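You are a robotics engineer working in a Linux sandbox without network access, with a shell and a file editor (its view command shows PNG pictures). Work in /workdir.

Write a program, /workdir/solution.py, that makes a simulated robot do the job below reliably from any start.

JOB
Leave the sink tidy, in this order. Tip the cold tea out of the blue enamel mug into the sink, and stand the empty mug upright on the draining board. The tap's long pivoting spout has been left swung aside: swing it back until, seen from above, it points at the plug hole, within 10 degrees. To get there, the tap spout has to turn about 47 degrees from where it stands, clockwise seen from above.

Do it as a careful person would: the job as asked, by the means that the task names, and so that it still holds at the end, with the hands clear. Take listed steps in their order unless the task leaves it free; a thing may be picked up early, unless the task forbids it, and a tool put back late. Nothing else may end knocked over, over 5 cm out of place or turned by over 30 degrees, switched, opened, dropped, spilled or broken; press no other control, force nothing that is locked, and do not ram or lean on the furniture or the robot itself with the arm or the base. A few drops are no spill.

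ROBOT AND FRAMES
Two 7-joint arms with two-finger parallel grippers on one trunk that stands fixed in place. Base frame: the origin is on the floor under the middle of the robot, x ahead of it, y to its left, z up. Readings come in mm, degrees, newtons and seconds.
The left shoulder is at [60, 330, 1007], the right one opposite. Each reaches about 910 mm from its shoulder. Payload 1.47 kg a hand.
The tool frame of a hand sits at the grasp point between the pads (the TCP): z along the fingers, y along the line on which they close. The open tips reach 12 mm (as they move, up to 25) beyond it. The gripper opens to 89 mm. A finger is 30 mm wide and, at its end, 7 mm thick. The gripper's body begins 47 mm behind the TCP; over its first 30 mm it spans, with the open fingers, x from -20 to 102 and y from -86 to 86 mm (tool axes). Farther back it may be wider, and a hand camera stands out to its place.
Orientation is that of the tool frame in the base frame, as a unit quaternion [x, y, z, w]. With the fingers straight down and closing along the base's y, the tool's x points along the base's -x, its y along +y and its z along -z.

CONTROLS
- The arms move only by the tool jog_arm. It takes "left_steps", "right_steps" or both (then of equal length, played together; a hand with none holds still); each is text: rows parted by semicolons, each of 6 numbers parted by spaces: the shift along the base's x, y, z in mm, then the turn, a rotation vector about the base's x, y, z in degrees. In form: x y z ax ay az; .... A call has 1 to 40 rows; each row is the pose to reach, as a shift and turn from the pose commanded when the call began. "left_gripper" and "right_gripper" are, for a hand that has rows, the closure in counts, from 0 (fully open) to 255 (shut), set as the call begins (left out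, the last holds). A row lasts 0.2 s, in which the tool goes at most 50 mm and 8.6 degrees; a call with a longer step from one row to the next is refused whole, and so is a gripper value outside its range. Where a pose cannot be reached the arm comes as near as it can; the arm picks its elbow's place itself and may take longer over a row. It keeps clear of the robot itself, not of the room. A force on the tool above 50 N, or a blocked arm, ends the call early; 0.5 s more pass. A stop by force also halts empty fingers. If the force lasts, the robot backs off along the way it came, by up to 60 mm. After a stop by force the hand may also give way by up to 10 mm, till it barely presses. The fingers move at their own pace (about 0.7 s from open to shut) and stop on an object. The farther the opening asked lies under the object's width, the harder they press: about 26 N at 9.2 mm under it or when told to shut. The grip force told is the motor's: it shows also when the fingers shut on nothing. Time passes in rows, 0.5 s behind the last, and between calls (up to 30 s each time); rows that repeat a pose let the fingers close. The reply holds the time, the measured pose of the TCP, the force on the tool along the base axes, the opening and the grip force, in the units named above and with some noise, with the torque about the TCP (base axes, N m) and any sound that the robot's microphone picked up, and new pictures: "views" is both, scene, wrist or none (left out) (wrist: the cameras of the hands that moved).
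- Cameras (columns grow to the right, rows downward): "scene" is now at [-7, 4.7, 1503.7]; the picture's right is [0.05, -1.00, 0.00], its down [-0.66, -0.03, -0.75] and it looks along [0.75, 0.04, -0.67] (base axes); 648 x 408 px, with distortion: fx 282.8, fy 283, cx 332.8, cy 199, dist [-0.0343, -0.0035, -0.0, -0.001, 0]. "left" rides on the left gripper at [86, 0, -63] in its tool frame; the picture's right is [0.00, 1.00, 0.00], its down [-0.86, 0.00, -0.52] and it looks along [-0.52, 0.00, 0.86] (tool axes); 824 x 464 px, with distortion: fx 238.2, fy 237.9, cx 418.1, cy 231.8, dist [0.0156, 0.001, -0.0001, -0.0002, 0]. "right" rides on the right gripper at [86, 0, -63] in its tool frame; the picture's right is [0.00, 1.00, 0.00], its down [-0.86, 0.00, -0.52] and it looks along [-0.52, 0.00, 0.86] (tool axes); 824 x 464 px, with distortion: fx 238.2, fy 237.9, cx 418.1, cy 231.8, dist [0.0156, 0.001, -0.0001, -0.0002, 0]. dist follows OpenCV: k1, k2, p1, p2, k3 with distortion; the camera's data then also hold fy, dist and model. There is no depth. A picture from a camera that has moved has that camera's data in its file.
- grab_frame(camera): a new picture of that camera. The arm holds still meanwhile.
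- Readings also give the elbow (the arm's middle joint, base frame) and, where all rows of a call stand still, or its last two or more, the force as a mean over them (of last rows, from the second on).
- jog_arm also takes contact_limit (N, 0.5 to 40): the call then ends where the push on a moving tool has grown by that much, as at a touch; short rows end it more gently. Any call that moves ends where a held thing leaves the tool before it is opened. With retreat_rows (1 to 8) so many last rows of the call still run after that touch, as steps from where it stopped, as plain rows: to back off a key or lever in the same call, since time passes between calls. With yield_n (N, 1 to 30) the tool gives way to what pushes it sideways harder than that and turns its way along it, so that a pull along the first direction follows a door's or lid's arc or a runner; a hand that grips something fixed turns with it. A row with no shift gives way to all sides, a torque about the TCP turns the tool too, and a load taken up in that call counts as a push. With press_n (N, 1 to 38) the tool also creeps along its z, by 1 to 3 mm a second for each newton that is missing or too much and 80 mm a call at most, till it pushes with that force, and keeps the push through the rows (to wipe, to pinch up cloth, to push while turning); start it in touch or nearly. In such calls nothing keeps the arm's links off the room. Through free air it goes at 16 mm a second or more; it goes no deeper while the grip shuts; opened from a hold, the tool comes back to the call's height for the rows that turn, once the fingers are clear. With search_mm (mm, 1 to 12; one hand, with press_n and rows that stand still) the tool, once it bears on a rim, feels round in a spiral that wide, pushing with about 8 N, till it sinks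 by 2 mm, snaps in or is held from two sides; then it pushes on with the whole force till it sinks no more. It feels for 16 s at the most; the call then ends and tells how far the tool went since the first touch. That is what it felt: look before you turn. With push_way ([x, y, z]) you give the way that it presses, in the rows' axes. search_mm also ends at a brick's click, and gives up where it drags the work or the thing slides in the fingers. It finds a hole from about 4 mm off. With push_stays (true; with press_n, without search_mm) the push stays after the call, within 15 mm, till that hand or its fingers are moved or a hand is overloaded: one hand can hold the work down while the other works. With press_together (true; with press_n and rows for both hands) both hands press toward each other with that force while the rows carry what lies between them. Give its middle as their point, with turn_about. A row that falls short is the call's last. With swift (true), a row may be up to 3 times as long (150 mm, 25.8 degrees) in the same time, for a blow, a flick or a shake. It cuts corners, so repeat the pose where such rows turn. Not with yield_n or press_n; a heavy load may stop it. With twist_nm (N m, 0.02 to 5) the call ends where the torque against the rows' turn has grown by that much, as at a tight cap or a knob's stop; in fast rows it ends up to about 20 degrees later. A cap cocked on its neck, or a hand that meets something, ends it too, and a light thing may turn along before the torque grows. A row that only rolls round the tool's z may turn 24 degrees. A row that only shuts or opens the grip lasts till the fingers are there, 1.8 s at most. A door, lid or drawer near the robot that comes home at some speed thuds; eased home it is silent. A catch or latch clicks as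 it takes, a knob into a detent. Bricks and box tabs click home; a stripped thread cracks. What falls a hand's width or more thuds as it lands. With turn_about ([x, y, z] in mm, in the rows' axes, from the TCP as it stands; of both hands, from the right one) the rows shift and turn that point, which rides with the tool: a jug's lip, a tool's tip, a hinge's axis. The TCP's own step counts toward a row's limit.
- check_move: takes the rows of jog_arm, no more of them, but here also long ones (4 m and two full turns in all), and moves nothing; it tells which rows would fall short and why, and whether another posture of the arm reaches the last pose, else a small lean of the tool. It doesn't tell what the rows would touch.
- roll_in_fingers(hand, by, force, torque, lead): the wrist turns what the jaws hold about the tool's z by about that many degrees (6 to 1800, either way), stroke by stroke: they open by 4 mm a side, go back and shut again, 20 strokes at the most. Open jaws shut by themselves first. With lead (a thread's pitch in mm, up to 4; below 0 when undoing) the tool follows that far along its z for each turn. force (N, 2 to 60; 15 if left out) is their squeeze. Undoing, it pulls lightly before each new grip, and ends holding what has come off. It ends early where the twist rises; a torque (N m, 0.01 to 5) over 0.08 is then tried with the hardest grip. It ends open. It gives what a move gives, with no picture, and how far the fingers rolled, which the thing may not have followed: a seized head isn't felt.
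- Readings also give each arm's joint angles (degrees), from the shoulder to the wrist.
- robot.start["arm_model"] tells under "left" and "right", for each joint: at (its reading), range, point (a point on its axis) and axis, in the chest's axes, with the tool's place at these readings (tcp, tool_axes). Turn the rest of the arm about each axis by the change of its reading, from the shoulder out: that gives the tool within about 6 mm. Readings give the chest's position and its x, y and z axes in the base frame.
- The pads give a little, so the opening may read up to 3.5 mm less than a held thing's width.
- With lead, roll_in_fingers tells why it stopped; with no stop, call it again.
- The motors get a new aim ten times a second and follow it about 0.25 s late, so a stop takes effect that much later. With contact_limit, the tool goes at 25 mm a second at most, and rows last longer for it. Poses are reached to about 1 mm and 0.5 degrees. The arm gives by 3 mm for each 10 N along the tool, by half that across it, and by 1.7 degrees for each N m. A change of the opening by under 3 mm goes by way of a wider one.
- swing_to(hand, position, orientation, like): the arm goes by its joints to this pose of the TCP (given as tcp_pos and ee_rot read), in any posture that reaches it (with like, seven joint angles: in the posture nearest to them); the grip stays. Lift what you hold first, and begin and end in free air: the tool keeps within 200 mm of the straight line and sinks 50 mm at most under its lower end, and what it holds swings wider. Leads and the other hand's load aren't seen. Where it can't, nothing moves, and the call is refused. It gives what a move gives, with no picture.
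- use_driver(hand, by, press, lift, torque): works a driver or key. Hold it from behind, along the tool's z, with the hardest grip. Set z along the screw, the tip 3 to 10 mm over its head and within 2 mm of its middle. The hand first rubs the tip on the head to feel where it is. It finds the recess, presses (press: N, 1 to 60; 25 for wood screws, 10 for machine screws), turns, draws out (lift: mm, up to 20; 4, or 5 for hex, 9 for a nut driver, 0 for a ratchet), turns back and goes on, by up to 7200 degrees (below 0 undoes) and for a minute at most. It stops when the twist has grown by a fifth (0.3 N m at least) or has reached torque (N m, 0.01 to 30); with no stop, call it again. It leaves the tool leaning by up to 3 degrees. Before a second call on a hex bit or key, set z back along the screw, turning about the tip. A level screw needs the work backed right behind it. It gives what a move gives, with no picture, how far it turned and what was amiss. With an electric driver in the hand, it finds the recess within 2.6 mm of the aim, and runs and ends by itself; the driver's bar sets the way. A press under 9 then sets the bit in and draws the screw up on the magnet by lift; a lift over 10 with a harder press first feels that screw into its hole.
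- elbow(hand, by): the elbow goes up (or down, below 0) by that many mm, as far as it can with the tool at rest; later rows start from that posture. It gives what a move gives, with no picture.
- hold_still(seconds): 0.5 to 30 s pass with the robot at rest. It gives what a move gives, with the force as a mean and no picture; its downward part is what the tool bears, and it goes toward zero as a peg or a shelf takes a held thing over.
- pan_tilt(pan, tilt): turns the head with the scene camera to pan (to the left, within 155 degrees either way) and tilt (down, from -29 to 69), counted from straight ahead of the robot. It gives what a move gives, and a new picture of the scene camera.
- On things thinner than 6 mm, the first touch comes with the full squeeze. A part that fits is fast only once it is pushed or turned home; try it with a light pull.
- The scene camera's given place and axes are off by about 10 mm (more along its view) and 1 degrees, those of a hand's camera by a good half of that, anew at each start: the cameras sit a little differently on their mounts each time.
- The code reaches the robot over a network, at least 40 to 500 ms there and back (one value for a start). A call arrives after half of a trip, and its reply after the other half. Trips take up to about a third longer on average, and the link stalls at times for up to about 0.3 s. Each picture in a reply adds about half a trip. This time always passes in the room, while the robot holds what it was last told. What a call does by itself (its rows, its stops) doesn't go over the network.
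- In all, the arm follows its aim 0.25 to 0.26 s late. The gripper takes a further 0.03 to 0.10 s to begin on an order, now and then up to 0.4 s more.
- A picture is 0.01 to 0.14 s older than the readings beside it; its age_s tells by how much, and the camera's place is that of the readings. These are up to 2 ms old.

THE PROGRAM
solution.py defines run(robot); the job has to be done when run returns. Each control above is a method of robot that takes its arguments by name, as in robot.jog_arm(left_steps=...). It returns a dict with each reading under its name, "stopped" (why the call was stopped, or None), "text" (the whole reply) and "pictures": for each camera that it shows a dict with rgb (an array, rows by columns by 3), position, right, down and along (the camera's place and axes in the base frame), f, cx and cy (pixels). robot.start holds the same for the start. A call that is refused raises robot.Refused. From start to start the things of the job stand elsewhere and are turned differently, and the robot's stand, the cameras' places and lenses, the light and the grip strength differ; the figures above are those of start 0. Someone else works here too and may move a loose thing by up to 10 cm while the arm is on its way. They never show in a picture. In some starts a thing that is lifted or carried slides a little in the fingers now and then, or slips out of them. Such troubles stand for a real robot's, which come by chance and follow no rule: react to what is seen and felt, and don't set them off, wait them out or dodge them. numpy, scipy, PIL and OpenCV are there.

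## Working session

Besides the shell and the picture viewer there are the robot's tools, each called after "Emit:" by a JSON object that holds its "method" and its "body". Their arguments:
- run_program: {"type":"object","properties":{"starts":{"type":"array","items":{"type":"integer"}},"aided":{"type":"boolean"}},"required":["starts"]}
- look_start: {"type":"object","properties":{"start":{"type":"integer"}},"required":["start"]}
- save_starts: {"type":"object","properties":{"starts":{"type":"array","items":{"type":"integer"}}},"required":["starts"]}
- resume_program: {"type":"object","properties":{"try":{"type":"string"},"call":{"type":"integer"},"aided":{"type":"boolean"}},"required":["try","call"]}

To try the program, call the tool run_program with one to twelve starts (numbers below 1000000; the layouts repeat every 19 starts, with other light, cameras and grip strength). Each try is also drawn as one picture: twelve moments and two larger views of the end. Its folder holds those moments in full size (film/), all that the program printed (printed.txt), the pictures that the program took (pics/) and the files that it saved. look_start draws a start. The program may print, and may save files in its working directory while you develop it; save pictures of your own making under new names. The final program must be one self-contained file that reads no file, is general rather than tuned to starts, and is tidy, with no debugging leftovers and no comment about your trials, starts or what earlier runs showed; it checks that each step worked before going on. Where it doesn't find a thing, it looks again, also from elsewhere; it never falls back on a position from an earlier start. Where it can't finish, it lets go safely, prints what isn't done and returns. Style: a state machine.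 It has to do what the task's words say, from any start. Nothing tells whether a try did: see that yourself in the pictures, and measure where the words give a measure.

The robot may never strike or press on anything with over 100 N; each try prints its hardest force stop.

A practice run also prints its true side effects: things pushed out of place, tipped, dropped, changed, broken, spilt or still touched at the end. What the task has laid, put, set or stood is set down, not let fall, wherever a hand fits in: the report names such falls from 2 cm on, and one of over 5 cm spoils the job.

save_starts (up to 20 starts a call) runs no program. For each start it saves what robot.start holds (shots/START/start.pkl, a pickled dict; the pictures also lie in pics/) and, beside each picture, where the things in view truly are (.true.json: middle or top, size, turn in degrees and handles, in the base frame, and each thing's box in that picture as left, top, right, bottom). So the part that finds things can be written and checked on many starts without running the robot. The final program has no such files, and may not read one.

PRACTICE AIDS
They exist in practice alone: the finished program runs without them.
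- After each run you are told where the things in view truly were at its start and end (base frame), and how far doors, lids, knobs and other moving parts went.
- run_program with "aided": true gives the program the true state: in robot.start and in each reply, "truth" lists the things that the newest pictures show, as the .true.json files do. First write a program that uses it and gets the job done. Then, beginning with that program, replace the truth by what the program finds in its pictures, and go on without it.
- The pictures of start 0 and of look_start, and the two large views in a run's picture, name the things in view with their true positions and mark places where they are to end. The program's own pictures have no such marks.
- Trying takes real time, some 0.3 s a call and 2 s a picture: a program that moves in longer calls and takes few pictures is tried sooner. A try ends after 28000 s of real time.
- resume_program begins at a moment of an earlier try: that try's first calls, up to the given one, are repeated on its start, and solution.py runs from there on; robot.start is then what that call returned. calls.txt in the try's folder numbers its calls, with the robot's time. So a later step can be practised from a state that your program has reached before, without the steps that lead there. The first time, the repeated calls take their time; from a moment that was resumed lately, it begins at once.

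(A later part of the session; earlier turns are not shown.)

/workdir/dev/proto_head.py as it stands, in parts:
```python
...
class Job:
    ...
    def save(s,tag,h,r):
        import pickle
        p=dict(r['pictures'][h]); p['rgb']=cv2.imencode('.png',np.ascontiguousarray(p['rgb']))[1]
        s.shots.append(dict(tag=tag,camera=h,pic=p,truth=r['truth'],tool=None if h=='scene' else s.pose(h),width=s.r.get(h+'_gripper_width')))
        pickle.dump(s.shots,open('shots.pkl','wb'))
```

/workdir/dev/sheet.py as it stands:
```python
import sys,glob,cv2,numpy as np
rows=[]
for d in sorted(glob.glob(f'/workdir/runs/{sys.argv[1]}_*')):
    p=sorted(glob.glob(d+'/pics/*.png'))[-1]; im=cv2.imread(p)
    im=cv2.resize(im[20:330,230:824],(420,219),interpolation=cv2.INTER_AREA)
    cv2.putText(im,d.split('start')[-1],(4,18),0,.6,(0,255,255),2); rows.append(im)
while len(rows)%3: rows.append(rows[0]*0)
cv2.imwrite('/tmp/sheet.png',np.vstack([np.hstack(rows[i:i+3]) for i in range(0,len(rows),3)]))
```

View /tmp/sheet.png

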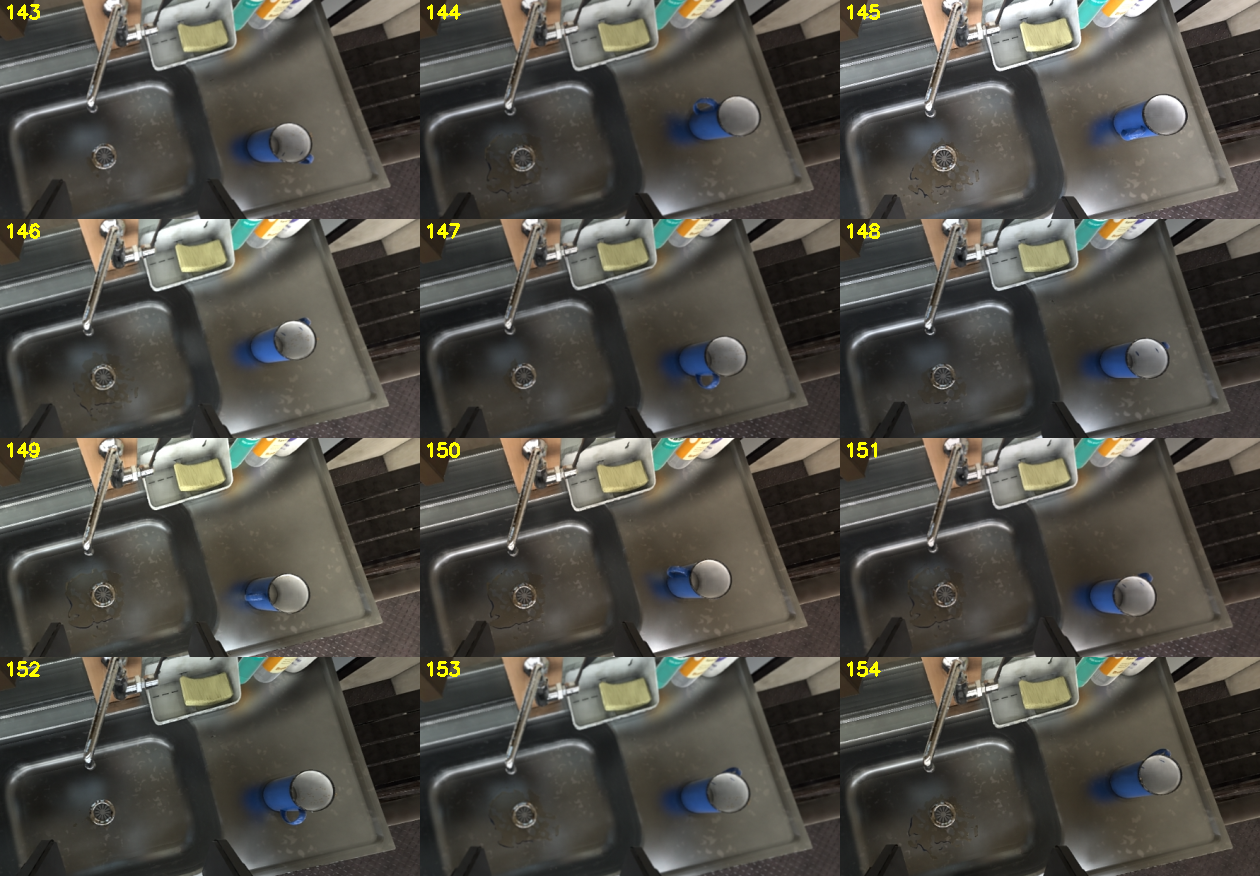

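Emit:
{"method": "run_program", "body": {"starts": [1155,2156,3157,4158,5159,6160,7161,8162,9163,10164,11165,12166]}}

```text
start 1155: the program ran to its end; ended at 131 s after 56 calls; force stops 0; side effects: none; picture: runs/033_start1155/film.png
truly, at the start (base frame, mm): enamel mug middle [726.0, 159.0, 680.0], turned -64.0 degrees; steel sink middle [597.0, 25.0, 762.0], turned -90.0 degrees; draining board top [525.0, -305.0, 794.0], turned -90.0 degrees; tap spout middle [695.0, 42.0, 961.0], turned to 40.0 degrees (shut 0.0, open 40.0)
truly, at the end (base frame, mm): enamel mug middle [529.0, -285.0, 834.0], turned -90.0 degrees; steel sink middle [597.0, 25.0, 762.0], turned -90.0 degrees; draining board top [525.0, -305.0, 794.0], turned -90.0 degrees; tap spout middle [706.0, 106.0, 961.0], turned to -5.1 degrees (shut 0.0, open 40.0)
truly, parts that move: tap spout turns from 0 (shut) to 40 (open) degrees: 40 at the start, -5.1 to 40 on the way, -5.1 at the end; tap lever turns from 0 (shut) to 80 (open) degrees: -0 at the start, -0 to -0 on the way, -0 at the end; sink drawer slides from 0 (shut) to 330 (open) mm: 0 at the start, 0 to 0 on the way, 0 at the end; hand gel pump slides from 0 (shut) to 12 (open) mm: -0 at the start, -0 to -0 on the way, -0 at the end; foam soap pump slides from 0 (shut) to 14 (open) mm: -0 at the start, -0 to -0 on the way, -0 at the end
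The sink is tidy.

start 2156: the program ran to its end; ended at 142 s after 54 calls; force stops 0; side effects: none; picture: runs/033_start2156/film.png
truly, at the start (base frame, mm): enamel mug middle [629.0, 50.0, 680.0], turned 14.0 degrees; steel sink middle [647.0, 25.0, 762.0], turned -90.0 degrees; draining board top [575.0, -305.0, 794.0], turned -90.0 degrees; tap spout middle [745.0, 42.0, 961.0], turned to 40.0 degrees (shut 0.0, open 40.0)
truly, at the end (base frame, mm): enamel mug middle [551.0, -241.0, 834.0], turned -11.0 degrees; steel sink middle [647.0, 25.0, 762.0], turned -90.0 degrees; draining board top [575.0, -305.0, 794.0], turned -90.0 degrees; tap spout middle [756.0, 106.0, 961.0], turned to -4.8 degrees (shut 0.0, open 40.0)
truly, parts that move: tap spout turns from 0 (shut) to 40 (open) degrees: 40 at the start, -4.8 to 40 on the way, -4.8 at the end; tap lever turns from 0 (shut) to 80 (open) degrees: -0 at the start, -0 to -0 on the way, -0 at the end; sink drawer slides from 0 (shut) to 330 (open) mm: 0 at the start, 0 to 0 on the way, 0 at the end; centre sink door turns from 0 (shut) to 100 (open) degrees: 0 at the start, 0 to 0 on the way, 0 at the end; hand gel pump slides from 0 (shut) to 12 (open) mm: -0 at the start, -0 to -0 on the way, -0 at the end; foam soap pump slides from 0 (shut) to 14 (open) mm: -0 at the start, -0 to -0 on the way, -0 at the end
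The sink is tidy.

start 3157: the program ran to its end; ended at 143 s after 55 calls; force stops 0; side effects: none; picture: runs/033_start3157/film.png
truly, at the start (base frame, mm): enamel mug middle [553.0, 11.0, 680.0], turned 69.0 degrees; steel sink middle [597.0, 25.0, 762.0], turned -90.0 degrees; draining board top [525.0, -305.0, 794.0], turned -90.0 degrees; tap spout middle [695.0, 42.0, 961.0], turned to 40.0 degrees (shut 0.0, open 40.0)
truly, at the end (base frame, mm): enamel mug middle [528.0, -298.0, 834.0], turned 26.0 degrees; steel sink middle [597.0, 25.0, 762.0], turned -90.0 degrees; draining board top [525.0, -305.0, 794.0], turned -90.0 degrees; tap spout middle [706.0, 107.0, 961.0], turned to -5.4 degrees (shut 0.0, open 40.0)
truly, parts that move: tap spout turns from 0 (shut) to 40 (open) degrees: 40 at the start, -5.4 to 40 on the way, -5.4 at the end; tap lever turns from 0 (shut) to 80 (open) degrees: -0 at the start, -0 to -0 on the way, -0 at the end; sink drawer slides from 0 (shut) to 330 (open) mm: 0 at the start, 0 to 0 on the way, 0 at the end; centre sink door turns from 0 (shut) to 100 (open) degrees: 0 at the start, 0 to 0 on the way, 0 at the end; hand gel pump slides from 0 (shut) to 12 (open) mm: -0 at the start, -0 to -0 on the way, -0 at the end; foam soap pump slides from 0 (shut) to 14 (open) mm: -0 at the start, -0 to -0 on the way, -0 at the end
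The sink is tidy.

start 4158: the program ran to its end; ended at 133 s after 54 calls; force stops 0; side effects: none; picture: runs/033_start4158/film.png
truly, at the start (base frame, mm): enamel mug middle [627.0, 71.0, 680.0], turned 127.0 degrees; steel sink middle [647.0, -25.0, 762.0], turned -90.0 degrees; draining board top [575.0, -355.0, 794.0], turned -90.0 degrees; tap spout middle [745.0, -8.0, 961.0], turned to 40.0 degrees (shut 0.0, open 40.0)
truly, at the end (base frame, mm): enamel mug middle [502.0, -277.0, 834.0], turned 83.0 degrees; steel sink middle [647.0, -25.0, 762.0], turned -90.0 degrees; draining board top [575.0, -355.0, 794.0], turned -90.0 degrees; tap spout middle [756.0, 56.0, 961.0], turned to -4.8 degrees (shut 0.0, open 40.0)
truly, parts that move: tap spout turns from 0 (shut) to 40 (open) degrees: 40 at the start, -4.8 to 40.2 on the way, -4.8 at the end; tap lever turns from 0 (shut) to 80 (open) degrees: -0 at the start, -0 to -0 on the way, -0 at the end; sink drawer slides from 0 (shut) to 330 (open) mm: 0 at the start, 0 to 0 on the way, 0 at the end; centre sink door turns from 0 (shut) to 100 (open) degrees: 0 at the start, 0 to 0 on the way, 0 at the end; hand gel pump slides from 0 (shut) to 12 (open) mm: -0 at the start, -0 to -0 on the way, -0 at the end; foam soap pump slides from 0 (shut) to 14 (open) mm: -0 at the start, -0 to -0 on the way, -0 at the end
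The sink is tidy.

start 5159: the program ran to its end; ended at 131 s after 55 calls; force stops 0; side effects: none; picture: runs/033_start5159/film.png
truly, at the start (base frame, mm): enamel mug middle [539.0, 13.0, 680.0], turned -165.0 degrees; steel sink middle [697.0, 25.0, 762.0], turned -90.0 degrees; draining board top [625.0, -305.0, 794.0], turned -90.0 degrees; tap spout middle [795.0, 42.0, 961.0], turned to 40.0 degrees (shut 0.0, open 40.0)
truly, at the end (base frame, mm): enamel mug middle [543.0, -243.0, 834.0], turned -154.0 degrees; steel sink middle [697.0, 25.0, 762.0], turned -90.0 degrees; draining board top [625.0, -305.0, 794.0], turned -90.0 degrees; tap spout middle [807.0, 107.0, 961.0], turned to -5.9 degrees (shut 0.0, open 40.0)
truly, parts that move: tap spout turns from 0 (shut) to 40 (open) degrees: 40 at the start, -5.9 to 40 on the way, -5.9 at the end; tap lever turns from 0 (shut) to 80 (open) degrees: -0 at the start, -0 to -0 on the way, -0 at the end; sink drawer slides from 0 (shut) to 330 (open) mm: 0 at the start, 0 to 0 on the way, 0 at the end; centre sink door turns from 0 (shut) to 100 (open) degrees: 0 at the start, 0 to 0 on the way, 0 at the end; hand gel pump slides from 0 (shut) to 12 (open) mm: -0 at the start, -0 to -0 on the way, -0 at the end; foam soap pump slides from 0 (shut) to 14 (open) mm: -0 at the start, -0 to -0 on the way, -0 at the end
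The sink is tidy.

start 6160: the program ran to its end; ended at 200 s after 79 calls; force stops 0; side effects: none; picture: runs/033_start6160/film.png
truly, at the start (base frame, mm): enamel mug middle [480.0, 143.0, 680.0], turned 175.0 degrees; steel sink middle [597.0, -25.0, 762.0], turned -90.0 degrees; draining board top [525.0, -355.0, 794.0], turned -90.0 degrees; tap spout middle [695.0, -8.0, 961.0], turned to 40.0 degrees (shut 0.0, open 40.0)
truly, at the end (base frame, mm): enamel mug middle [475.0, -288.0, 834.0], turned 174.0 degrees; steel sink middle [597.0, -25.0, 762.0], turned -90.0 degrees; draining board top [525.0, -355.0, 794.0], turned -90.0 degrees; tap spout middle [706.0, 57.0, 961.0], turned to -5.1 degrees (shut 0.0, open 40.0); hand gel pump middle [814.0, -379.0, 1019.0], slid to -0.0 (shut 0.0, open 12.0)
truly, parts that move: tap spout turns from 0 (shut) to 40 (open) degrees: 40 at the start, -5.1 to 40 on the way, -5.1 at the end; hand gel pump slides from 0 (shut) to 12 (open) mm: -0 at the start, -0 to -0 on the way, -0 at the end; tap lever turns from 0 (shut) to 80 (open) degrees: -0 at the start, -0 to -0 on the way, -0 at the end; stickered sink door turns from 0 (shut) to 88 (open) degrees: 0 at the start, 0 to 0 on the way, 0 at the end; sink drawer slides from 0 (shut) to 330 (open) mm: 0 at the start, 0 to 0 on the way, 0 at the end; centre sink door turns from 0 (shut) to 100 (open) degrees: 0 at the start, 0 to 0 on the way, 0 at the end; foam soap pump slides from 0 (shut) to 14 (open) mm: -0 at the start, -0 to -0 on the way, -0 at the end
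The mug needs a new grip.
The sink is tidy.

start 7161: the program ran to its end; ended at 154 s after 59 calls; force stops 0; side effects: none; picture: runs/033_start7161/film.png
truly, at the start (base frame, mm): enamel mug middle [651.0, 275.0, 680.0], turned 100.0 degrees; steel sink middle [647.0, 25.0, 762.0], turned -90.0 degrees; draining board top [575.0, -305.0, 794.0], turned -90.0 degrees; tap spout middle [745.0, 42.0, 961.0], turned to 40.0 degrees (shut 0.0, open 40.0)
truly, at the end (base frame, mm): enamel mug middle [513.0, -214.0, 834.0], turned 58.0 degrees; steel sink middle [647.0, 25.0, 762.0], turned -90.0 degrees; draining board top [575.0, -305.0, 794.0], turned -90.0 degrees; tap spout middle [758.0, 109.0, 961.0], turned to -7.5 degrees (shut 0.0, open 40.0)
truly, parts that move: tap spout turns from 0 (shut) to 40 (open) degrees: 40 at the start, -7.5 to 40 on the way, -7.5 at the end; tap lever turns from 0 (shut) to 80 (open) degrees: -0 at the start, -0 to -0 on the way, -0 at the end; sink drawer slides from 0 (shut) to 330 (open) mm: 0 at the start, 0 to 0 on the way, 0 at the end; hand gel pump slides from 0 (shut) to 12 (open) mm: -0 at the start, -0 to -0 on the way, -0 at the end; foam soap pump slides from 0 (shut) to 14 (open) mm: -0 at the start, -0 to -0 on the way, -0 at the end
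STAND_ON_BOARD: the left arm fell short
The sink is tidy.

start 8162: the program ran to its end; ended at 137 s after 56 calls; force stops 0; side effects: none; picture: runs/033_start8162/film.png
truly, at the start (base frame, mm): enamel mug middle [763.0, 194.0, 680.0], turned 72.0 degrees; steel sink middle [647.0, 75.0, 762.0], turned -90.0 degrees; draining board top [575.0, -255.0, 794.0], turned -90.0 degrees; tap spout middle [745.0, 92.0, 961.0], turned to 40.0 degrees (shut 0.0, open 40.0)
truly, at the end (base frame, mm): enamel mug middle [593.0, -253.0, 834.0], turned 34.0 degrees; steel sink middle [647.0, 75.0, 762.0], turned -90.0 degrees; draining board top [575.0, -255.0, 794.0], turned -90.0 degrees; tap spout middle [755.0, 155.0, 961.0], turned to -4.1 degrees (shut 0.0, open 40.0)
truly, parts that move: tap spout turns from 0 (shut) to 40 (open) degrees: 40 at the start, -4.1 to 40 on the way, -4.1 at the end; tap lever turns from 0 (shut) to 80 (open) degrees: -0 at the start, -0 to -0 on the way, -0 at the end; sink drawer slides from 0 (shut) to 330 (open) mm: 0 at the start, 0 to 0 on the way, 0 at the end; foam soap pump slides from 0 (shut) to 14 (open) mm: -0 at the start, -0 to -0 on the way, -0 at the end; hand gel pump slides from 0 (shut) to 12 (open) mm: -0 at the start, -0 to -0 on the way, -0 at the end
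The sink is tidy.

start 9163: the program ran to its end; ended at 162 s after 73 calls; force stops 0; side effects: none; picture: runs/033_start9163/film.png
truly, at the start (base frame, mm): enamel mug middle [597.0, -73.0, 680.0], turned -59.0 degrees; steel sink middle [647.0, -25.0, 762.0], turned -90.0 degrees; draining board top [575.0, -355.0, 794.0], turned -90.0 degrees; tap spout middle [745.0, -8.0, 961.0], turned to 40.0 degrees (shut 0.0, open 40.0)
truly, at the end (base frame, mm): enamel mug middle [588.0, -371.0, 834.0], turned -74.0 degrees; steel sink middle [647.0, -25.0, 762.0], turned -90.0 degrees; draining board top [575.0, -355.0, 794.0], turned -90.0 degrees; tap spout middle [756.0, 56.0, 961.0], turned to -5.2 degrees (shut 0.0, open 40.0)
truly, parts that move: tap spout turns from 0 (shut) to 40 (open) degrees: 40 at the start, -5.2 to 40.1 on the way, -5.2 at the end; tap lever turns from 0 (shut) to 80 (open) degrees: -0 at the start, -0 to -0 on the way, -0 at the end; sink drawer slides from 0 (shut) to 330 (open) mm: 0 at the start, 0 to 0 on the way, 0 at the end; centre sink door turns from 0 (shut) to 100 (open) degrees: 0 at the start, 0 to 0 on the way, 0 at the end; hand gel pump slides from 0 (shut) to 12 (open) mm: -0 at the start, -0 to -0 on the way, -0 at the end; foam soap pump slides from 0 (shut) to 14 (open) mm: -0 at the start, -0 to -0 on the way, -0 at the end
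The mug slid as it was lifted.
The sink is tidy.

start 10164: the program ran to its end; ended at 121 s after 54 calls; force stops 0; side effects: none; picture: runs/033_start10164/film.png
truly, at the start (base frame, mm): enamel mug middle [699.0, 184.0, 680.0], turned -4.0 degrees; steel sink middle [647.0, -25.0, 762.0], turned -90.0 degrees; draining board top [575.0, -355.0, 794.0], turned -90.0 degrees; tap spout middle [745.0, -8.0, 961.0], turned to 40.0 degrees (shut 0.0, open 40.0)
truly, at the end (base frame, mm): enamel mug middle [514.0, -298.0, 834.0], turned -60.0 degrees; steel sink middle [647.0, -25.0, 762.0], turned -90.0 degrees; draining board top [575.0, -355.0, 794.0], turned -90.0 degrees; tap spout middle [756.0, 56.0, 961.0], turned to -4.6 degrees (shut 0.0, open 40.0)
truly, parts that move: tap spout turns from 0 (shut) to 40 (open) degrees: 40 at the start, -4.6 to 40.4 on the way, -4.6 at the end; tap lever turns from 0 (shut) to 80 (open) degrees: -0 at the start, -0 to -0 on the way, -0 at the end; sink drawer slides from 0 (shut) to 330 (open) mm: 0 at the start, 0 to 0 on the way, 0 at the end; hand gel pump slides from 0 (shut) to 12 (open) mm: -0 at the start, -0 to -0 on the way, -0 at the end; foam soap pump slides from 0 (shut) to 14 (open) mm: -0 at the start, -0 to -0 on the way, -0 at the end
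The sink is tidy.

start 11165: the program ran to its end; ended at 151 s after 58 calls; force stops 0; side effects: none; picture: runs/033_start11165/film.png
truly, at the start (base frame, mm): enamel mug middle [519.0, 118.0, 680.0], turned 164.0 degrees; steel sink middle [647.0, 75.0, 762.0], turned -90.0 degrees; draining board top [575.0, -255.0, 794.0], turned -90.0 degrees; tap spout middle [745.0, 92.0, 961.0], turned to 40.0 degrees (shut 0.0, open 40.0)
truly, at the end (base frame, mm): enamel mug middle [516.0, -247.0, 834.0], turned 159.0 degrees; steel sink middle [647.0, 75.0, 762.0], turned -90.0 degrees; draining board top [575.0, -255.0, 794.0], turned -90.0 degrees; tap spout middle [757.0, 157.0, 961.0], turned to -5.9 degrees (shut 0.0, open 40.0)
truly, parts that move: tap spout turns from 0 (shut) to 40 (open) degrees: 40 at the start, -5.9 to 40 on the way, -5.9 at the end; tap lever turns from 0 (shut) to 80 (open) degrees: -0 at the start, -0 to -0 on the way, -0 at the end; sink drawer slides from 0 (shut) to 330 (open) mm: 0 at the start, 0 to 0 on the way, 0 at the end; centre sink door turns from 0 (shut) to 100 (open) degrees: 0 at the start, 0 to 0 on the way, 0 at the end; hand gel pump slides from 0 (shut) to 12 (open) mm: -0 at the start, -0 to -0 on the way, -0 at the end; foam soap pump slides from 0 (shut) to 14 (open) mm: -0 at the start, -0 to -0 on the way, -0 at the end
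The sink is tidy.

start 12166: the program ran to its end; ended at 138 s after 55 calls; force stops 0; side effects: none; picture: runs/033_start12166/film.png
truly, at the start (base frame, mm): enamel mug middle [657.0, -30.0, 680.0], turned -32.0 degrees; steel sink middle [647.0, -25.0, 762.0], turned -90.0 degrees; draining board top [575.0, -355.0, 794.0], turned -90.0 degrees; tap spout middle [745.0, -8.0, 961.0], turned to 40.0 degrees (shut 0.0, open 40.0)
truly, at the end (base frame, mm): enamel mug middle [575.0, -372.0, 834.0], turned -79.0 degrees; steel sink middle [647.0, -25.0, 762.0], turned -90.0 degrees; draining board top [575.0, -355.0, 794.0], turned -90.0 degrees; tap spout middle [756.0, 57.0, 961.0], turned to -5.4 degrees (shut 0.0, open 40.0)
truly, parts that move: tap spout turns from 0 (shut) to 40 (open) degrees: 40 at the start, -5.4 to 40 on the way, -5.4 at the end; tap lever turns from 0 (shut) to 80 (open) degrees: -0 at the start, -0 to -0 on the way, -0 at the end; sink drawer slides from 0 (shut) to 330 (open) mm: 0 at the start, 0 to 0 on the way, 0 at the end; centre sink door turns from 0 (shut) to 100 (open) degrees: 0 at the start, 0 to 0 on the way, 0 at the end; hand gel pump slides from 0 (shut) to 12 (open) mm: -0 at the start, -0 to -0 on the way, -0 at the end; foam soap pump slides from 0 (shut) to 14 (open) mm: -0 at the start, -0 to -0 on the way, -0 at the end
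The sink is tidy.
```

```bash
cd /workdir/dev && export OMP_NUM_THREADS=1 && md5sum ../solution.py && wc -l ../solution.py && python sheet.py 033; ls /workdir; ls -d /workdir/*/033* 2>/dev/null
```

```text
c33f72eebeae3ef63415828fcc52fd10  ../solution.py
1199 ../solution.py
__pycache__
dev
pics
runs
shots
solution.py
start0
/workdir/runs/033_start10164
/workdir/runs/033_start11165
/workdir/runs/033_start1155
/workdir/runs/033_start12166
/workdir/runs/033_start2156
/workdir/runs/033_start3157
/workdir/runs/033_start4158
/workdir/runs/033_start5159
/workdir/runs/033_start6160
/workdir/runs/033_start7161
/workdir/runs/033_start8162
/workdir/runs/033_start9163
```

View /tmp/sheet.png

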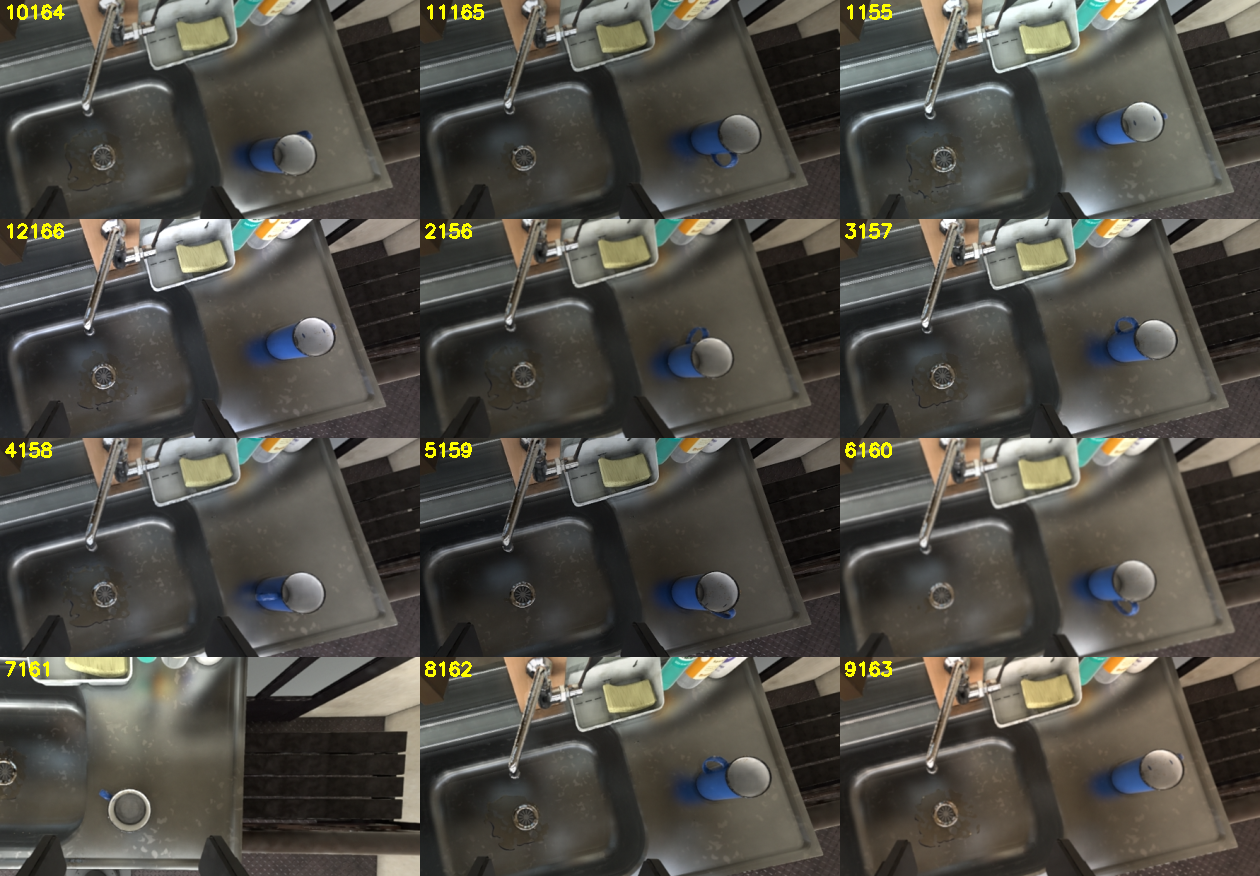

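```bash
cd /workdir/runs/033_start7161; ls . film pics; cat printed.txt; cut -c1-220 calls.txt
```

```text
.:
calls.txt
film
film.png
pics
printed.txt
solution.py

film:
00_0s.png
01_10s.png
02_18s.png
03_33s.png
04_48s.png
05_62s.png
06_79s.png
07_92s.png
08_106s.png
09_123s.png
10_136s.png
11_154s.png

pics:
000_left.json
000_left.png
000_right.json
000_right.png
000_scene.json
000_scene.png
002_right.json
002_right.png
004_right.json
004_right.png
007_left.json
007_left.png
010_left.json
010_left.png
011_scene.json
011_scene.png
013_left.json
013_left.png
016_left.json
016_left.png
021_left.json
021_left.png
023_left.json
023_left.png
027_left.json
027_left.png
031_left.json
031_left.png
034_left.json
034_left.png
040_left.json
040_left.png
043_left.json
043_left.png
055_right.json
055_right.png
059_left.json
059_left.png
074_left.json
074_left.png
078_right.json
078_right.png
STAND_ON_BOARD: the left arm fell short
The sink is tidy.
1 0.9 s jog_arm
2 1.2 s grab_frame
3 4.8 s swing_to
4 5.1 s grab_frame
5 6.7 s jog_arm
6 7.0 s grab_frame
7 10.5 s swing_to
8 10.8 s grab_frame
9 12.9 s pan_tilt
10 17.6 s jog_arm
11 17.9 s grab_frame
12 21.4 s jog_arm
13 21.7 s grab_frame
14 25.4 s swing_to
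15 32.8 s jog_arm
16 33.1 s grab_frame
17 37.4 s jog_arm
18 37.7 s grab_frame
19 41.0 s jog_arm
20 45.4 s jog_arm
21 45.8 s grab_frame
22 48.0 s jog_arm
23 49.9 s jog_arm
24 50.2 s grab_frame
25 55.1 s jog_arm
26 55.4 s grab_frame
27 62.0 s jog_arm
28 64.9 s hold_still
29 70.7 s jog_arm
30 71.0 s grab_frame
31 79.5 s jog_arm
32 79.8 s grab_frame
33 82.5 s jog_arm
34 85.3 s jog_arm
35 86.8 s jog_arm
36 89.8 s jog_arm
37 91.8 s hold_still
38 96.7 s jog_arm
39 98.9 s swing_to
40 101.8 s jog_arm
41 102.1 s grab_frame
42 106.0 s swing_to
43 110.1 s jog_arm
44 110.5 s grab_frame
45 113.7 s swing_to
46 118.5 s jog_arm
47 122.8 s jog_arm
48 124.2 s jog_arm
49 129.2 s jog_arm
50 130.7 s jog_arm
51 133.5 s jog_arm
52 136.4 s jog_arm
53 138.7 s swing_to
54 142.8 s jog_arm
55 143.1 s grab_frame
56 146.3 s swing_to
57 149.2 s jog_arm
58 149.5 s grab_frame
59 153.5 s swing_to
```

```bash
cd /workdir; cat dev/p4_job.py
```

```text
# ------------------------------------------------------------------------ the robot
SIDES = ('right', 'left')
OPEN, ASTRIDE_SPOUT, ASTRIDE_RIM, AROUND_SPOUT, SHUT = 0, 100, 120, 205, 255      # gripper closures
BRISK, STEADY, GENTLE, CREEP = (160, 35), (85, 25), (45, 20), (18, 10)            # paces, in mm and degrees a second
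PARK_POSES = {'left': hand_pose((400, 440, 1160), -25, 40), 'right': hand_pose((400, -440, 1160), 25, 40)}
PARK_JOINTS = [25, -59, -36, 134, -13, 62, -29]
EMPTY_OPENING = 3.0


class Mishap(Exception):
    """A step did not go as planned."""


class Body:
    """The arms and cameras, worked in terms of poses."""

    def __init__(self, robot):
        self.robot, self.readings = robot, robot.start
        self.arms = {side: Arm(robot.start, side) for side in SIDES}
        self.mount_errors = {side: np.zeros(3) for side in SIDES}
        self.parked = set()

    def pose(self, side):
        pose = shift(*self.readings[f'{side}_tcp_pos'])
        pose[:3, :3] = Rotation.from_quat(self.readings[f'{side}_ee_rot']).as_matrix()
        return pose

    def joints(self, side):
        return np.radians(self.readings[f'{side}_joint angles'])

    def all_joints(self):
        return {side: self.joints(side) for side in SIDES}

    def opening(self, side):
        return self.readings[f'{side}_gripper_width']

    def look(self, side):
        return View(self.robot.grab_frame(camera=side)['pictures'][side], self.mount_errors[side])

    def look_round(self, pan, tilt):
        self.readings = self.robot.pan_tilt(pan=pan, tilt=tilt)
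        return View(self.readings['pictures']['scene'])

    def wait(self, seconds):
        self.readings = self.robot.hold_still(seconds=seconds)

    def grip(self, side, closure):
        self.readings = self.robot.jog_arm(**{f'{side}_steps': '0 0 0 0 0 0', f'{side}_gripper': closure})

    def move(self, side, path, pace, closure=None, touch=None):
        """Follow the path. With a touch force, stop where it is felt and return whether it was."""
        options = {f'{side}_gripper': closure, 'contact_limit': touch}
        options = {name: value for name, value in options.items() if value is not None}
        aims = eased([self.pose(side), *path], *pace)
        self.parked.discard(side)
        while aims:
            here, rows, turned = self.pose(side), [], 0
            while aims and len(rows) < 40 and turned < 150:
                move, rotvec = difference(here, aims.pop(0))
                rows.append(' '.join(f'{value:.2f}' for value in (*move, *np.degrees(rotvec))))
                turned = np.degrees(np.linalg.norm(rotvec))
            self.readings = self.robot.jog_arm(**{f'{side}_steps': '; '.join(rows)}, **options)
            if self.readings['stopped']:
                if touch is None:
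                    raise Mishap(self.readings['stopped'])
                return True
        move, rotvec = difference(self.pose(side), path[-1])
        if np.linalg.norm(move) > 10 or np.degrees(np.linalg.norm(rotvec)) > 6:
            raise Mishap(f'the {side} arm fell short')
        return False

    def park(self, side):
        pose = PARK_POSES[side]
        self.readings = self.robot.swing_to(hand=side, position=pose[:3, 3].tolist(), like=PARK_JOINTS,
                                            orientation=Rotation.from_matrix(pose[:3, :3]).as_quat().tolist())
        if self.readings['stopped']:
            raise Mishap(self.readings['stopped'])
        self.parked.add(side)

    def park_and_calibrate(self, side):
        """Park the arm, and find how its camera sits from the open fingers in a picture before and one after."""
        self.mount_errors[side] = np.zeros(3)
        self.grip(side, OPEN)
        before = self.look(side), self.pose(side)
        self.park(side)
        self.mount_errors[side] = find_mount_error([before, (self.look(side), self.pose(side))])


# ------------------------------------------------------------------------ the job
HEAD_VIEWS = ((0, 42), (15, 50), (-15, 35), (35, 42), (-35, 42))      # pan and tilt
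# Viewpoints of the hands: the side, and the place, heading and tilt in the sink's frame.
TAP_VIEWS = (('left', (0, -115, 1080), 0, 50), ('right', (0, -150, 1080), 0, 50), ('left', (-55, -70, 1145), 0, 48))
BASIN_VIEWS = (('left', (-80, 110, 1100), -10, 30), ('right', (-90, -200, 1100), 20, 30),
               ('left', (-10, -40, 1090), 0, 15))
BOARD_VIEWS = (('left', (-70, -90, 1130), -15, 35), ('right', (-140, -430, 1110), 0, 30))
AIM_TOLERANCE = 4.0
SHALLOW_PINCH, MOST_SLIDE = 8.0, 12.0
MOST_VISITS, MOST_REGRIPS = 10, 3


class State(enum.Enum):
    SURVEY = enum.auto()
    FIND_MUG = enum.auto()
    REACH = enum.auto()
    PICK_UP = enum.auto()
    CHECK_HOLD = enum.auto()
    PUT_BACK = enum.auto()
    TURN_ROUND = enum.auto()
    POUR = enum.auto()
    STAND_IN_BASIN = enum.auto()
    STAND_ON_BOARD = enum.auto()
    CHECK_SPOUT = enum.auto()
    SWING_SPOUT = enum.auto()
    RECOVER = enum.auto()
    RETIRE = enum.auto()
    END = enum.auto()


class Job:
    """The state machine. Each state has a method of its name, which returns the next state."""

    def __init__(self, robot):
        self.body = Body(robot)
        self.troubles = (Mishap, robot.Refused)
        self.sink = self.mug = None
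        self.side = self.load = None             # the hand that takes the mug, and the mug's pose in its tool frame
        self.holding = self.settled = False      # the mug is in the fingers; it was last set down, not lost
        self.emptied = self.placed = self.aimed = False
        self.visits = collections.Counter()

    def run(self):
        state = State.SURVEY
        while state is not State.END:
            self.visits[state] += 1
            if self.visits[state] > MOST_VISITS * (2 if state is State.CHECK_HOLD else 1):
                state = State.RETIRE
            try:
                state = getattr(self, state.name.lower())()
            except self.troubles as trouble:
                print(f'{state.name}: {trouble}')
                state = State.RECOVER

    # ---- states
    def survey(self):
        """Find the sink with the head camera, then its exact place and the spout with a hand's."""
        for side in SIDES:
            self.body.park_and_calibrate(side)
        for pan, tilt in HEAD_VIEWS:
            self.sink = find_sink(self.body.look_round(pan, tilt))
            if self.sink is not None and self.locate_tap():
                return State.FIND_MUG
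        print('The sink and its tap were not found.')
        return State.RETIRE

    def find_mug(self):
        """Look for the mug, from another viewpoint after each mishap, and see whether it stands where it should."""
        was_on_board = self.mug is not None and self.sink.inside_basin(self.mug[:3, 3]) < 0
        first, then = (BOARD_VIEWS, BASIN_VIEWS) if was_on_board else (BASIN_VIEWS, BOARD_VIEWS)
        skip = self.visits[State.RECOVER] % len(first)
        for view in self.views(first[skip:] + first[:skip] + then):
            mug = find_mug(view, self.sink, self.mug)
            if mug is not None:
                self.mug = mug
                on_board = mug[2, 3] > BOARD_Z - 10 and self.sink.inside_board(mug[:3, 3]) > WALL_RADIUS
                self.placed = self.emptied and self.settled and on_board and lean(mug) < 10
                if not self.placed:
                    return State.REACH
                return State.RETIRE if self.aimed else State.CHECK_SPOUT
        self.placed = False
        raise Mishap('the mug was not found')

    def reach(self):
        """Bring the open fingers just over the mug, and check twice from there that it hasn't moved."""
        self.aimed = False
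        self.stow(*SIDES)
        plan = plan_grasp(self.body.arms, self.body.all_joints(), self.sink, self.mug, not self.emptied)
        if plan is None:
            raise Mishap('there is no room to grip the mug')
        self.side, self.load = plan.side, np.linalg.inv(plan.path[-1]) @ self.mug
        self.body.move(self.side, plan.path[:-1], BRISK, self.astride())
        for _ in range(2):
            mug = find_mug(self.body.look(self.side), self.sink, self.mug)
            if mug is None:
                raise Mishap('the mug was lost from sight')
            if displacement(self.mug, unrolled(mug, self.mug)) > 18 or mug[:3, 0] @ self.mug[:3, 0] < 0.9:
                print('The mug is not as it was seen before.')
                self.mug = mug
                return State.REACH
            self.mug = unrolled(mug, self.mug)
            self.body.move(self.side, [self.mug @ np.linalg.inv(self.load) @ shift(0, 0, -NEAR)], GENTLE)
        return State.PICK_UP

    def pick_up(self):
        """Lower the fingers astride the mug, shut them and lift it off the ground."""
        blocked = self.body.move(self.side, [self.mug @ np.linalg.inv(self.load)], CREEP, touch=6)
        if is_clasp(self.load) or (not blocked and self.sees_rim_in_fingers()):
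            self.body.grip(self.side, SHUT)
            self.holding = self.body.opening(self.side) > EMPTY_OPENING
        if not self.holding:
            self.let_go()
            raise Mishap('the fingers missed the mug')
        self.settled = False
        self.body.move(self.side, [raised(self.body.pose(self.side), LIFT)], GENTLE)
        return State.CHECK_HOLD

    def check_hold(self):
        """See how the mug hangs in the fingers and whether tea is left in it."""
        if is_clasp(self.load):
            return State.TURN_ROUND
        depth_before = pinch_depth(self.load)
        view = self.look_at_load()
        mug, depth = self.body.pose(self.side) @ self.load, pinch_depth(self.load)
        self.emptied = self.emptied and not shows_tea(view, mug)
        if depth < depth_before - MOST_SLIDE and displacement(self.mug, mug) < 1.5 * LIFT and lean(mug) < 12:
            print('The mug slid as it was lifted.')
            return State.PUT_BACK
        if lean(mug) > 45 or (depth < SHALLOW_PINCH and self.visits[State.STAND_IN_BASIN] < MOST_REGRIPS):
            print('The mug needs a new grip.')
            return State.STAND_IN_BASIN
        return State.STAND_ON_BOARD if self.emptied else State.POUR

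    def put_back(self):
        """Set the mug down where it was, to take hold of it anew."""
        self.set_down(2 * LIFT)
        return State.FIND_MUG

    def turn_round(self):
        """Lay the fallen mug down where its rim can be pinched."""
        plan = plan_turning(self.body.arms[self.side], self.body.joints(self.side), self.sink, self.load)
        if plan is None:
            return State.PUT_BACK
        self.body.move(self.side, plan.path, STEADY)
        self.set_down(2 * LIFT)
        return State.FIND_MUG

    def pour(self):
        """Tip the mug over the basin, let it drain and bring it upright again."""
        planned = self.load
        plan = plan_pour(self.body.arms[self.side], self.body.joints(self.side), self.sink, planned)
        if plan is None:
            return State.STAND_IN_BASIN
        self.body.move(self.side, plan.path[:2], STEADY)
        self.look_at_load()
        deep_enough = pinch_depth(self.load) > min(pinch_depth(planned) - 5, SHALLOW_PINCH)
        if deep_enough and displacement(planned, self.load) < 18:
            self.body.move(self.side, plan.path[2:], STEADY)
            self.body.wait(2)
            self.body.move(self.side, plan.path[-2:0:-1], STEADY)
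            self.emptied = True
        return State.CHECK_HOLD

    def stand_in_basin(self):
        """Stand the mug in the open part of the basin, to take hold of it anew."""
        return State.FIND_MUG if self.stand(on_board=False) else State.RETIRE

    def stand_on_board(self):
        """Stand the empty mug on the draining board; a grip that doesn't reach there is changed in the basin."""
        return State.FIND_MUG if self.stand(on_board=True) else State.STAND_IN_BASIN

    def check_spout(self):
        """Measure where the spout points; once it is right, the mug gets a last look."""
        if not self.locate_tap():
            raise Mishap('the spout was not found')
        self.aimed = abs(wrap(self.sink.spout_bearing - self.sink.plug_bearing())) < AIM_TOLERANCE
        return State.FIND_MUG if self.aimed else State.SWING_SPOUT

    def swing_spout(self):
        """Lead the spout round between loosely closed fingers."""
        self.stow(*SIDES)
        plan = plan_swing(self.body.arms, self.body.all_joints(), self.sink)
        if plan is None:
            raise Mishap('the spout is out of reach')
        side, (above, astride, *arc, _) = plan.side, plan.path
        self.body.move(side, [above], BRISK, ASTRIDE_SPOUT)
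        if not self.body.move(side, [astride], GENTLE, touch=6):
            self.body.grip(side, AROUND_SPOUT)
            self.body.move(side, arc, GENTLE, touch=15)
            self.body.grip(side, ASTRIDE_SPOUT)
        self.body.move(side, [raised(self.body.pose(side), 70)], GENTLE)
        self.sink.spout_bearing = facing(self.body.pose(side)) + 180
        return State.CHECK_SPOUT

    def recover(self):
        """After a mishap, go on with the mug if it is still held, or else stand back and look again."""
        self.body.wait(1)
        self.holding = self.holding and self.body.opening(self.side) > EMPTY_OPENING
        if self.holding:
            return State.CHECK_HOLD
        self.stow(*SIDES[::-1])
        return State.SURVEY if self.sink is None or self.sink.spout_bearing is None else State.FIND_MUG

    def retire(self):
        """Put down what is still held, take the hands clear and tell what isn't done."""
        for put_down in (lambda: self.stand(on_board=False), lambda: self.set_down(300)):
            with contextlib.suppress(*self.troubles):
                if self.holding:
                    put_down()
        for side in SIDES:
            with contextlib.suppress(*self.troubles):
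                if not (self.holding and side == self.side):
                    self.stow(side)
        steps = (('emptying the mug', self.emptied), ('standing it on the draining board', self.placed),
                 ('swinging the spout over the plug hole', self.aimed))
        undone = [name for name, done in steps if not done]
        print('Not done: ' + '; '.join(undone) + '.' if undone else 'The sink is tidy.')
        return State.END

    # ---- steps that several states share
    def stow(self, *sides):
        """Take these empty hands out of the sink and park them."""
        for side in sides:
            if side not in self.body.parked:
                if self.sink is not None and self.body.pose(side)[2, 3] < FREE_Z - 20:
                    self.body.move(side, plan_retreat(self.body.arms[side], self.body.joints(side), self.sink), BRISK)
                self.body.park(side)

    def views(self, viewpoints):
        """Pictures by the hands' cameras, from one viewpoint after another."""
        for side, place, heading, tilt in viewpoints:
            pose = hand_pose(self.sink.point(*place), self.sink.yaw + heading, tilt)
            self.stow(*(other for other in SIDES if other != side))
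            if self.body.pose(side)[2, 3] < SPOUT_Z + 50 or self.margin(side, [pose]) < FAIR:
                self.stow(side)
            if self.margin(side, [pose]) >= SCANT:
                self.body.move(side, [pose], BRISK, OPEN)
                yield self.body.look(side)

    def margin(self, side, path):
        return self.body.arms[side].rate(self.body.joints(side), [path], self.sink)[0][0]

    def locate_tap(self):
        """Measure the sink's place and the spout's bearing from nearby; False if they weren't seen."""
        for view in self.views(TAP_VIEWS):
            sink = find_sink(view, self.sink)
            if sink is not None:
                sink.spout_bearing = find_spout(view, sink)
                if sink.spout_bearing is not None:
                    self.sink = sink
                    return True
        return False

    def sees_rim_in_fingers(self):
        load = find_held_mug(self.body.look(self.side), self.body.pose(self.side), self.load)
        return load is not None and displacement(self.load, load) < 25

    def feel_load(self):
        if self.body.opening(self.side) < EMPTY_OPENING:
            raise Mishap('the mug slipped out of the fingers')

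    def look_at_load(self):
        """Measure anew how the mug sits in the fingers; returns the view."""
        self.feel_load()
        view = self.body.look(self.side)
        load = find_held_mug(view, self.body.pose(self.side), self.load)
        if load is not None:
            self.load = load
        return view

    def stand(self, on_board):
        """Carry the mug to the draining board or the open basin and stand it there; False if there is no way."""
        plan = plan_carry(self.body.arms[self.side], self.body.joints(self.side), self.sink, self.load, on_board)
        if plan is None:
            return False
        spot = (plan.path[-1] @ self.load)[:3, 3]
        self.body.move(self.side, plan.path[:-1], STEADY)
        self.look_at_load()
        self.body.move(self.side, [standing(self.load, spot, facing(plan.path[-1]))], GENTLE)
        self.set_down(LIFT + 25)
        return True

    def set_down(self, depth):
        """Lower the mug until the ground bears it, then let go."""
        if not self.body.move(self.side, [raised(self.body.pose(self.side), -depth)], CREEP, touch=4):
            raise Mishap('no ground was felt under the mug')
        self.feel_load()
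        self.mug, self.settled = self.body.pose(self.side) @ self.load, True
        self.let_go()

    def astride(self):
        """The closure at which the fingers just clear the mug."""
        return OPEN if is_clasp(self.load) else ASTRIDE_RIM

    def let_go(self):
        self.body.grip(self.side, self.astride())
        self.holding = False
        self.body.move(self.side, [self.body.pose(self.side) @ shift(0, 0, -HOVER)], GENTLE)


def run(robot):
    Job(robot).run()
```

View /workdir/runs/033_start7161/film.png

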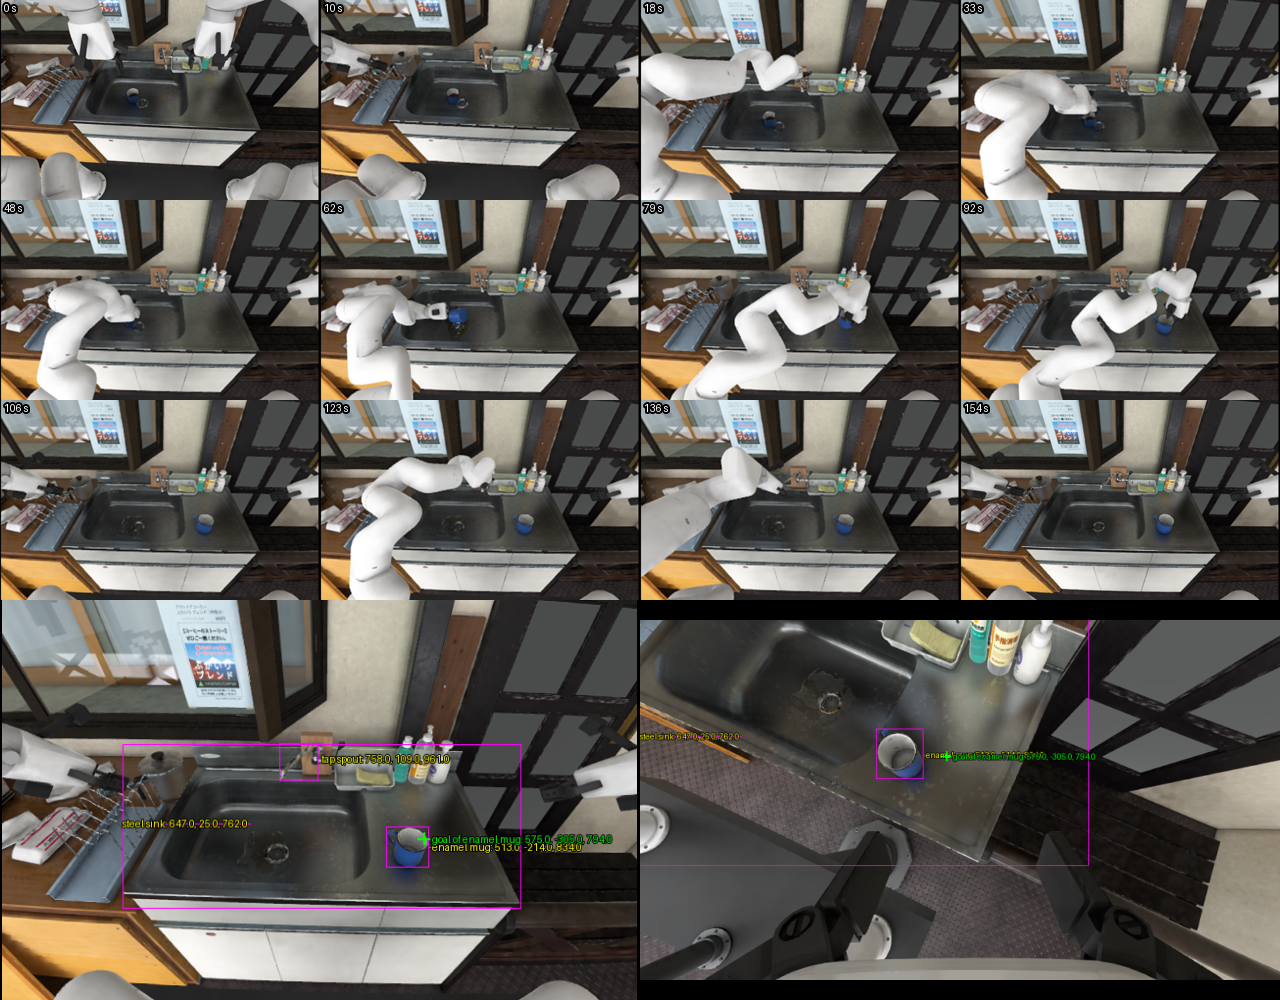

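```bash
cd /workdir/runs/033_start7161; python - <<'E'
from PIL import Image, ImageDraw
import glob
fs=['040_left','043_left','055_right','059_left','074_left','078_right']
W,H=618,348
s=Image.new('RGB',(W*2,H*3))
for i,f in enumerate(fs):
    im=Image.open(f'pics/{f}.png').convert('RGB').resize((W,H))
    ImageDraw.Draw(im).text((5,5),f,fill=(255,255,0))
    s.paste(im,((i%2)*W,(i//2)*H))
s.save('/tmp/s7161.png')
E
```

```text
(no output)
```

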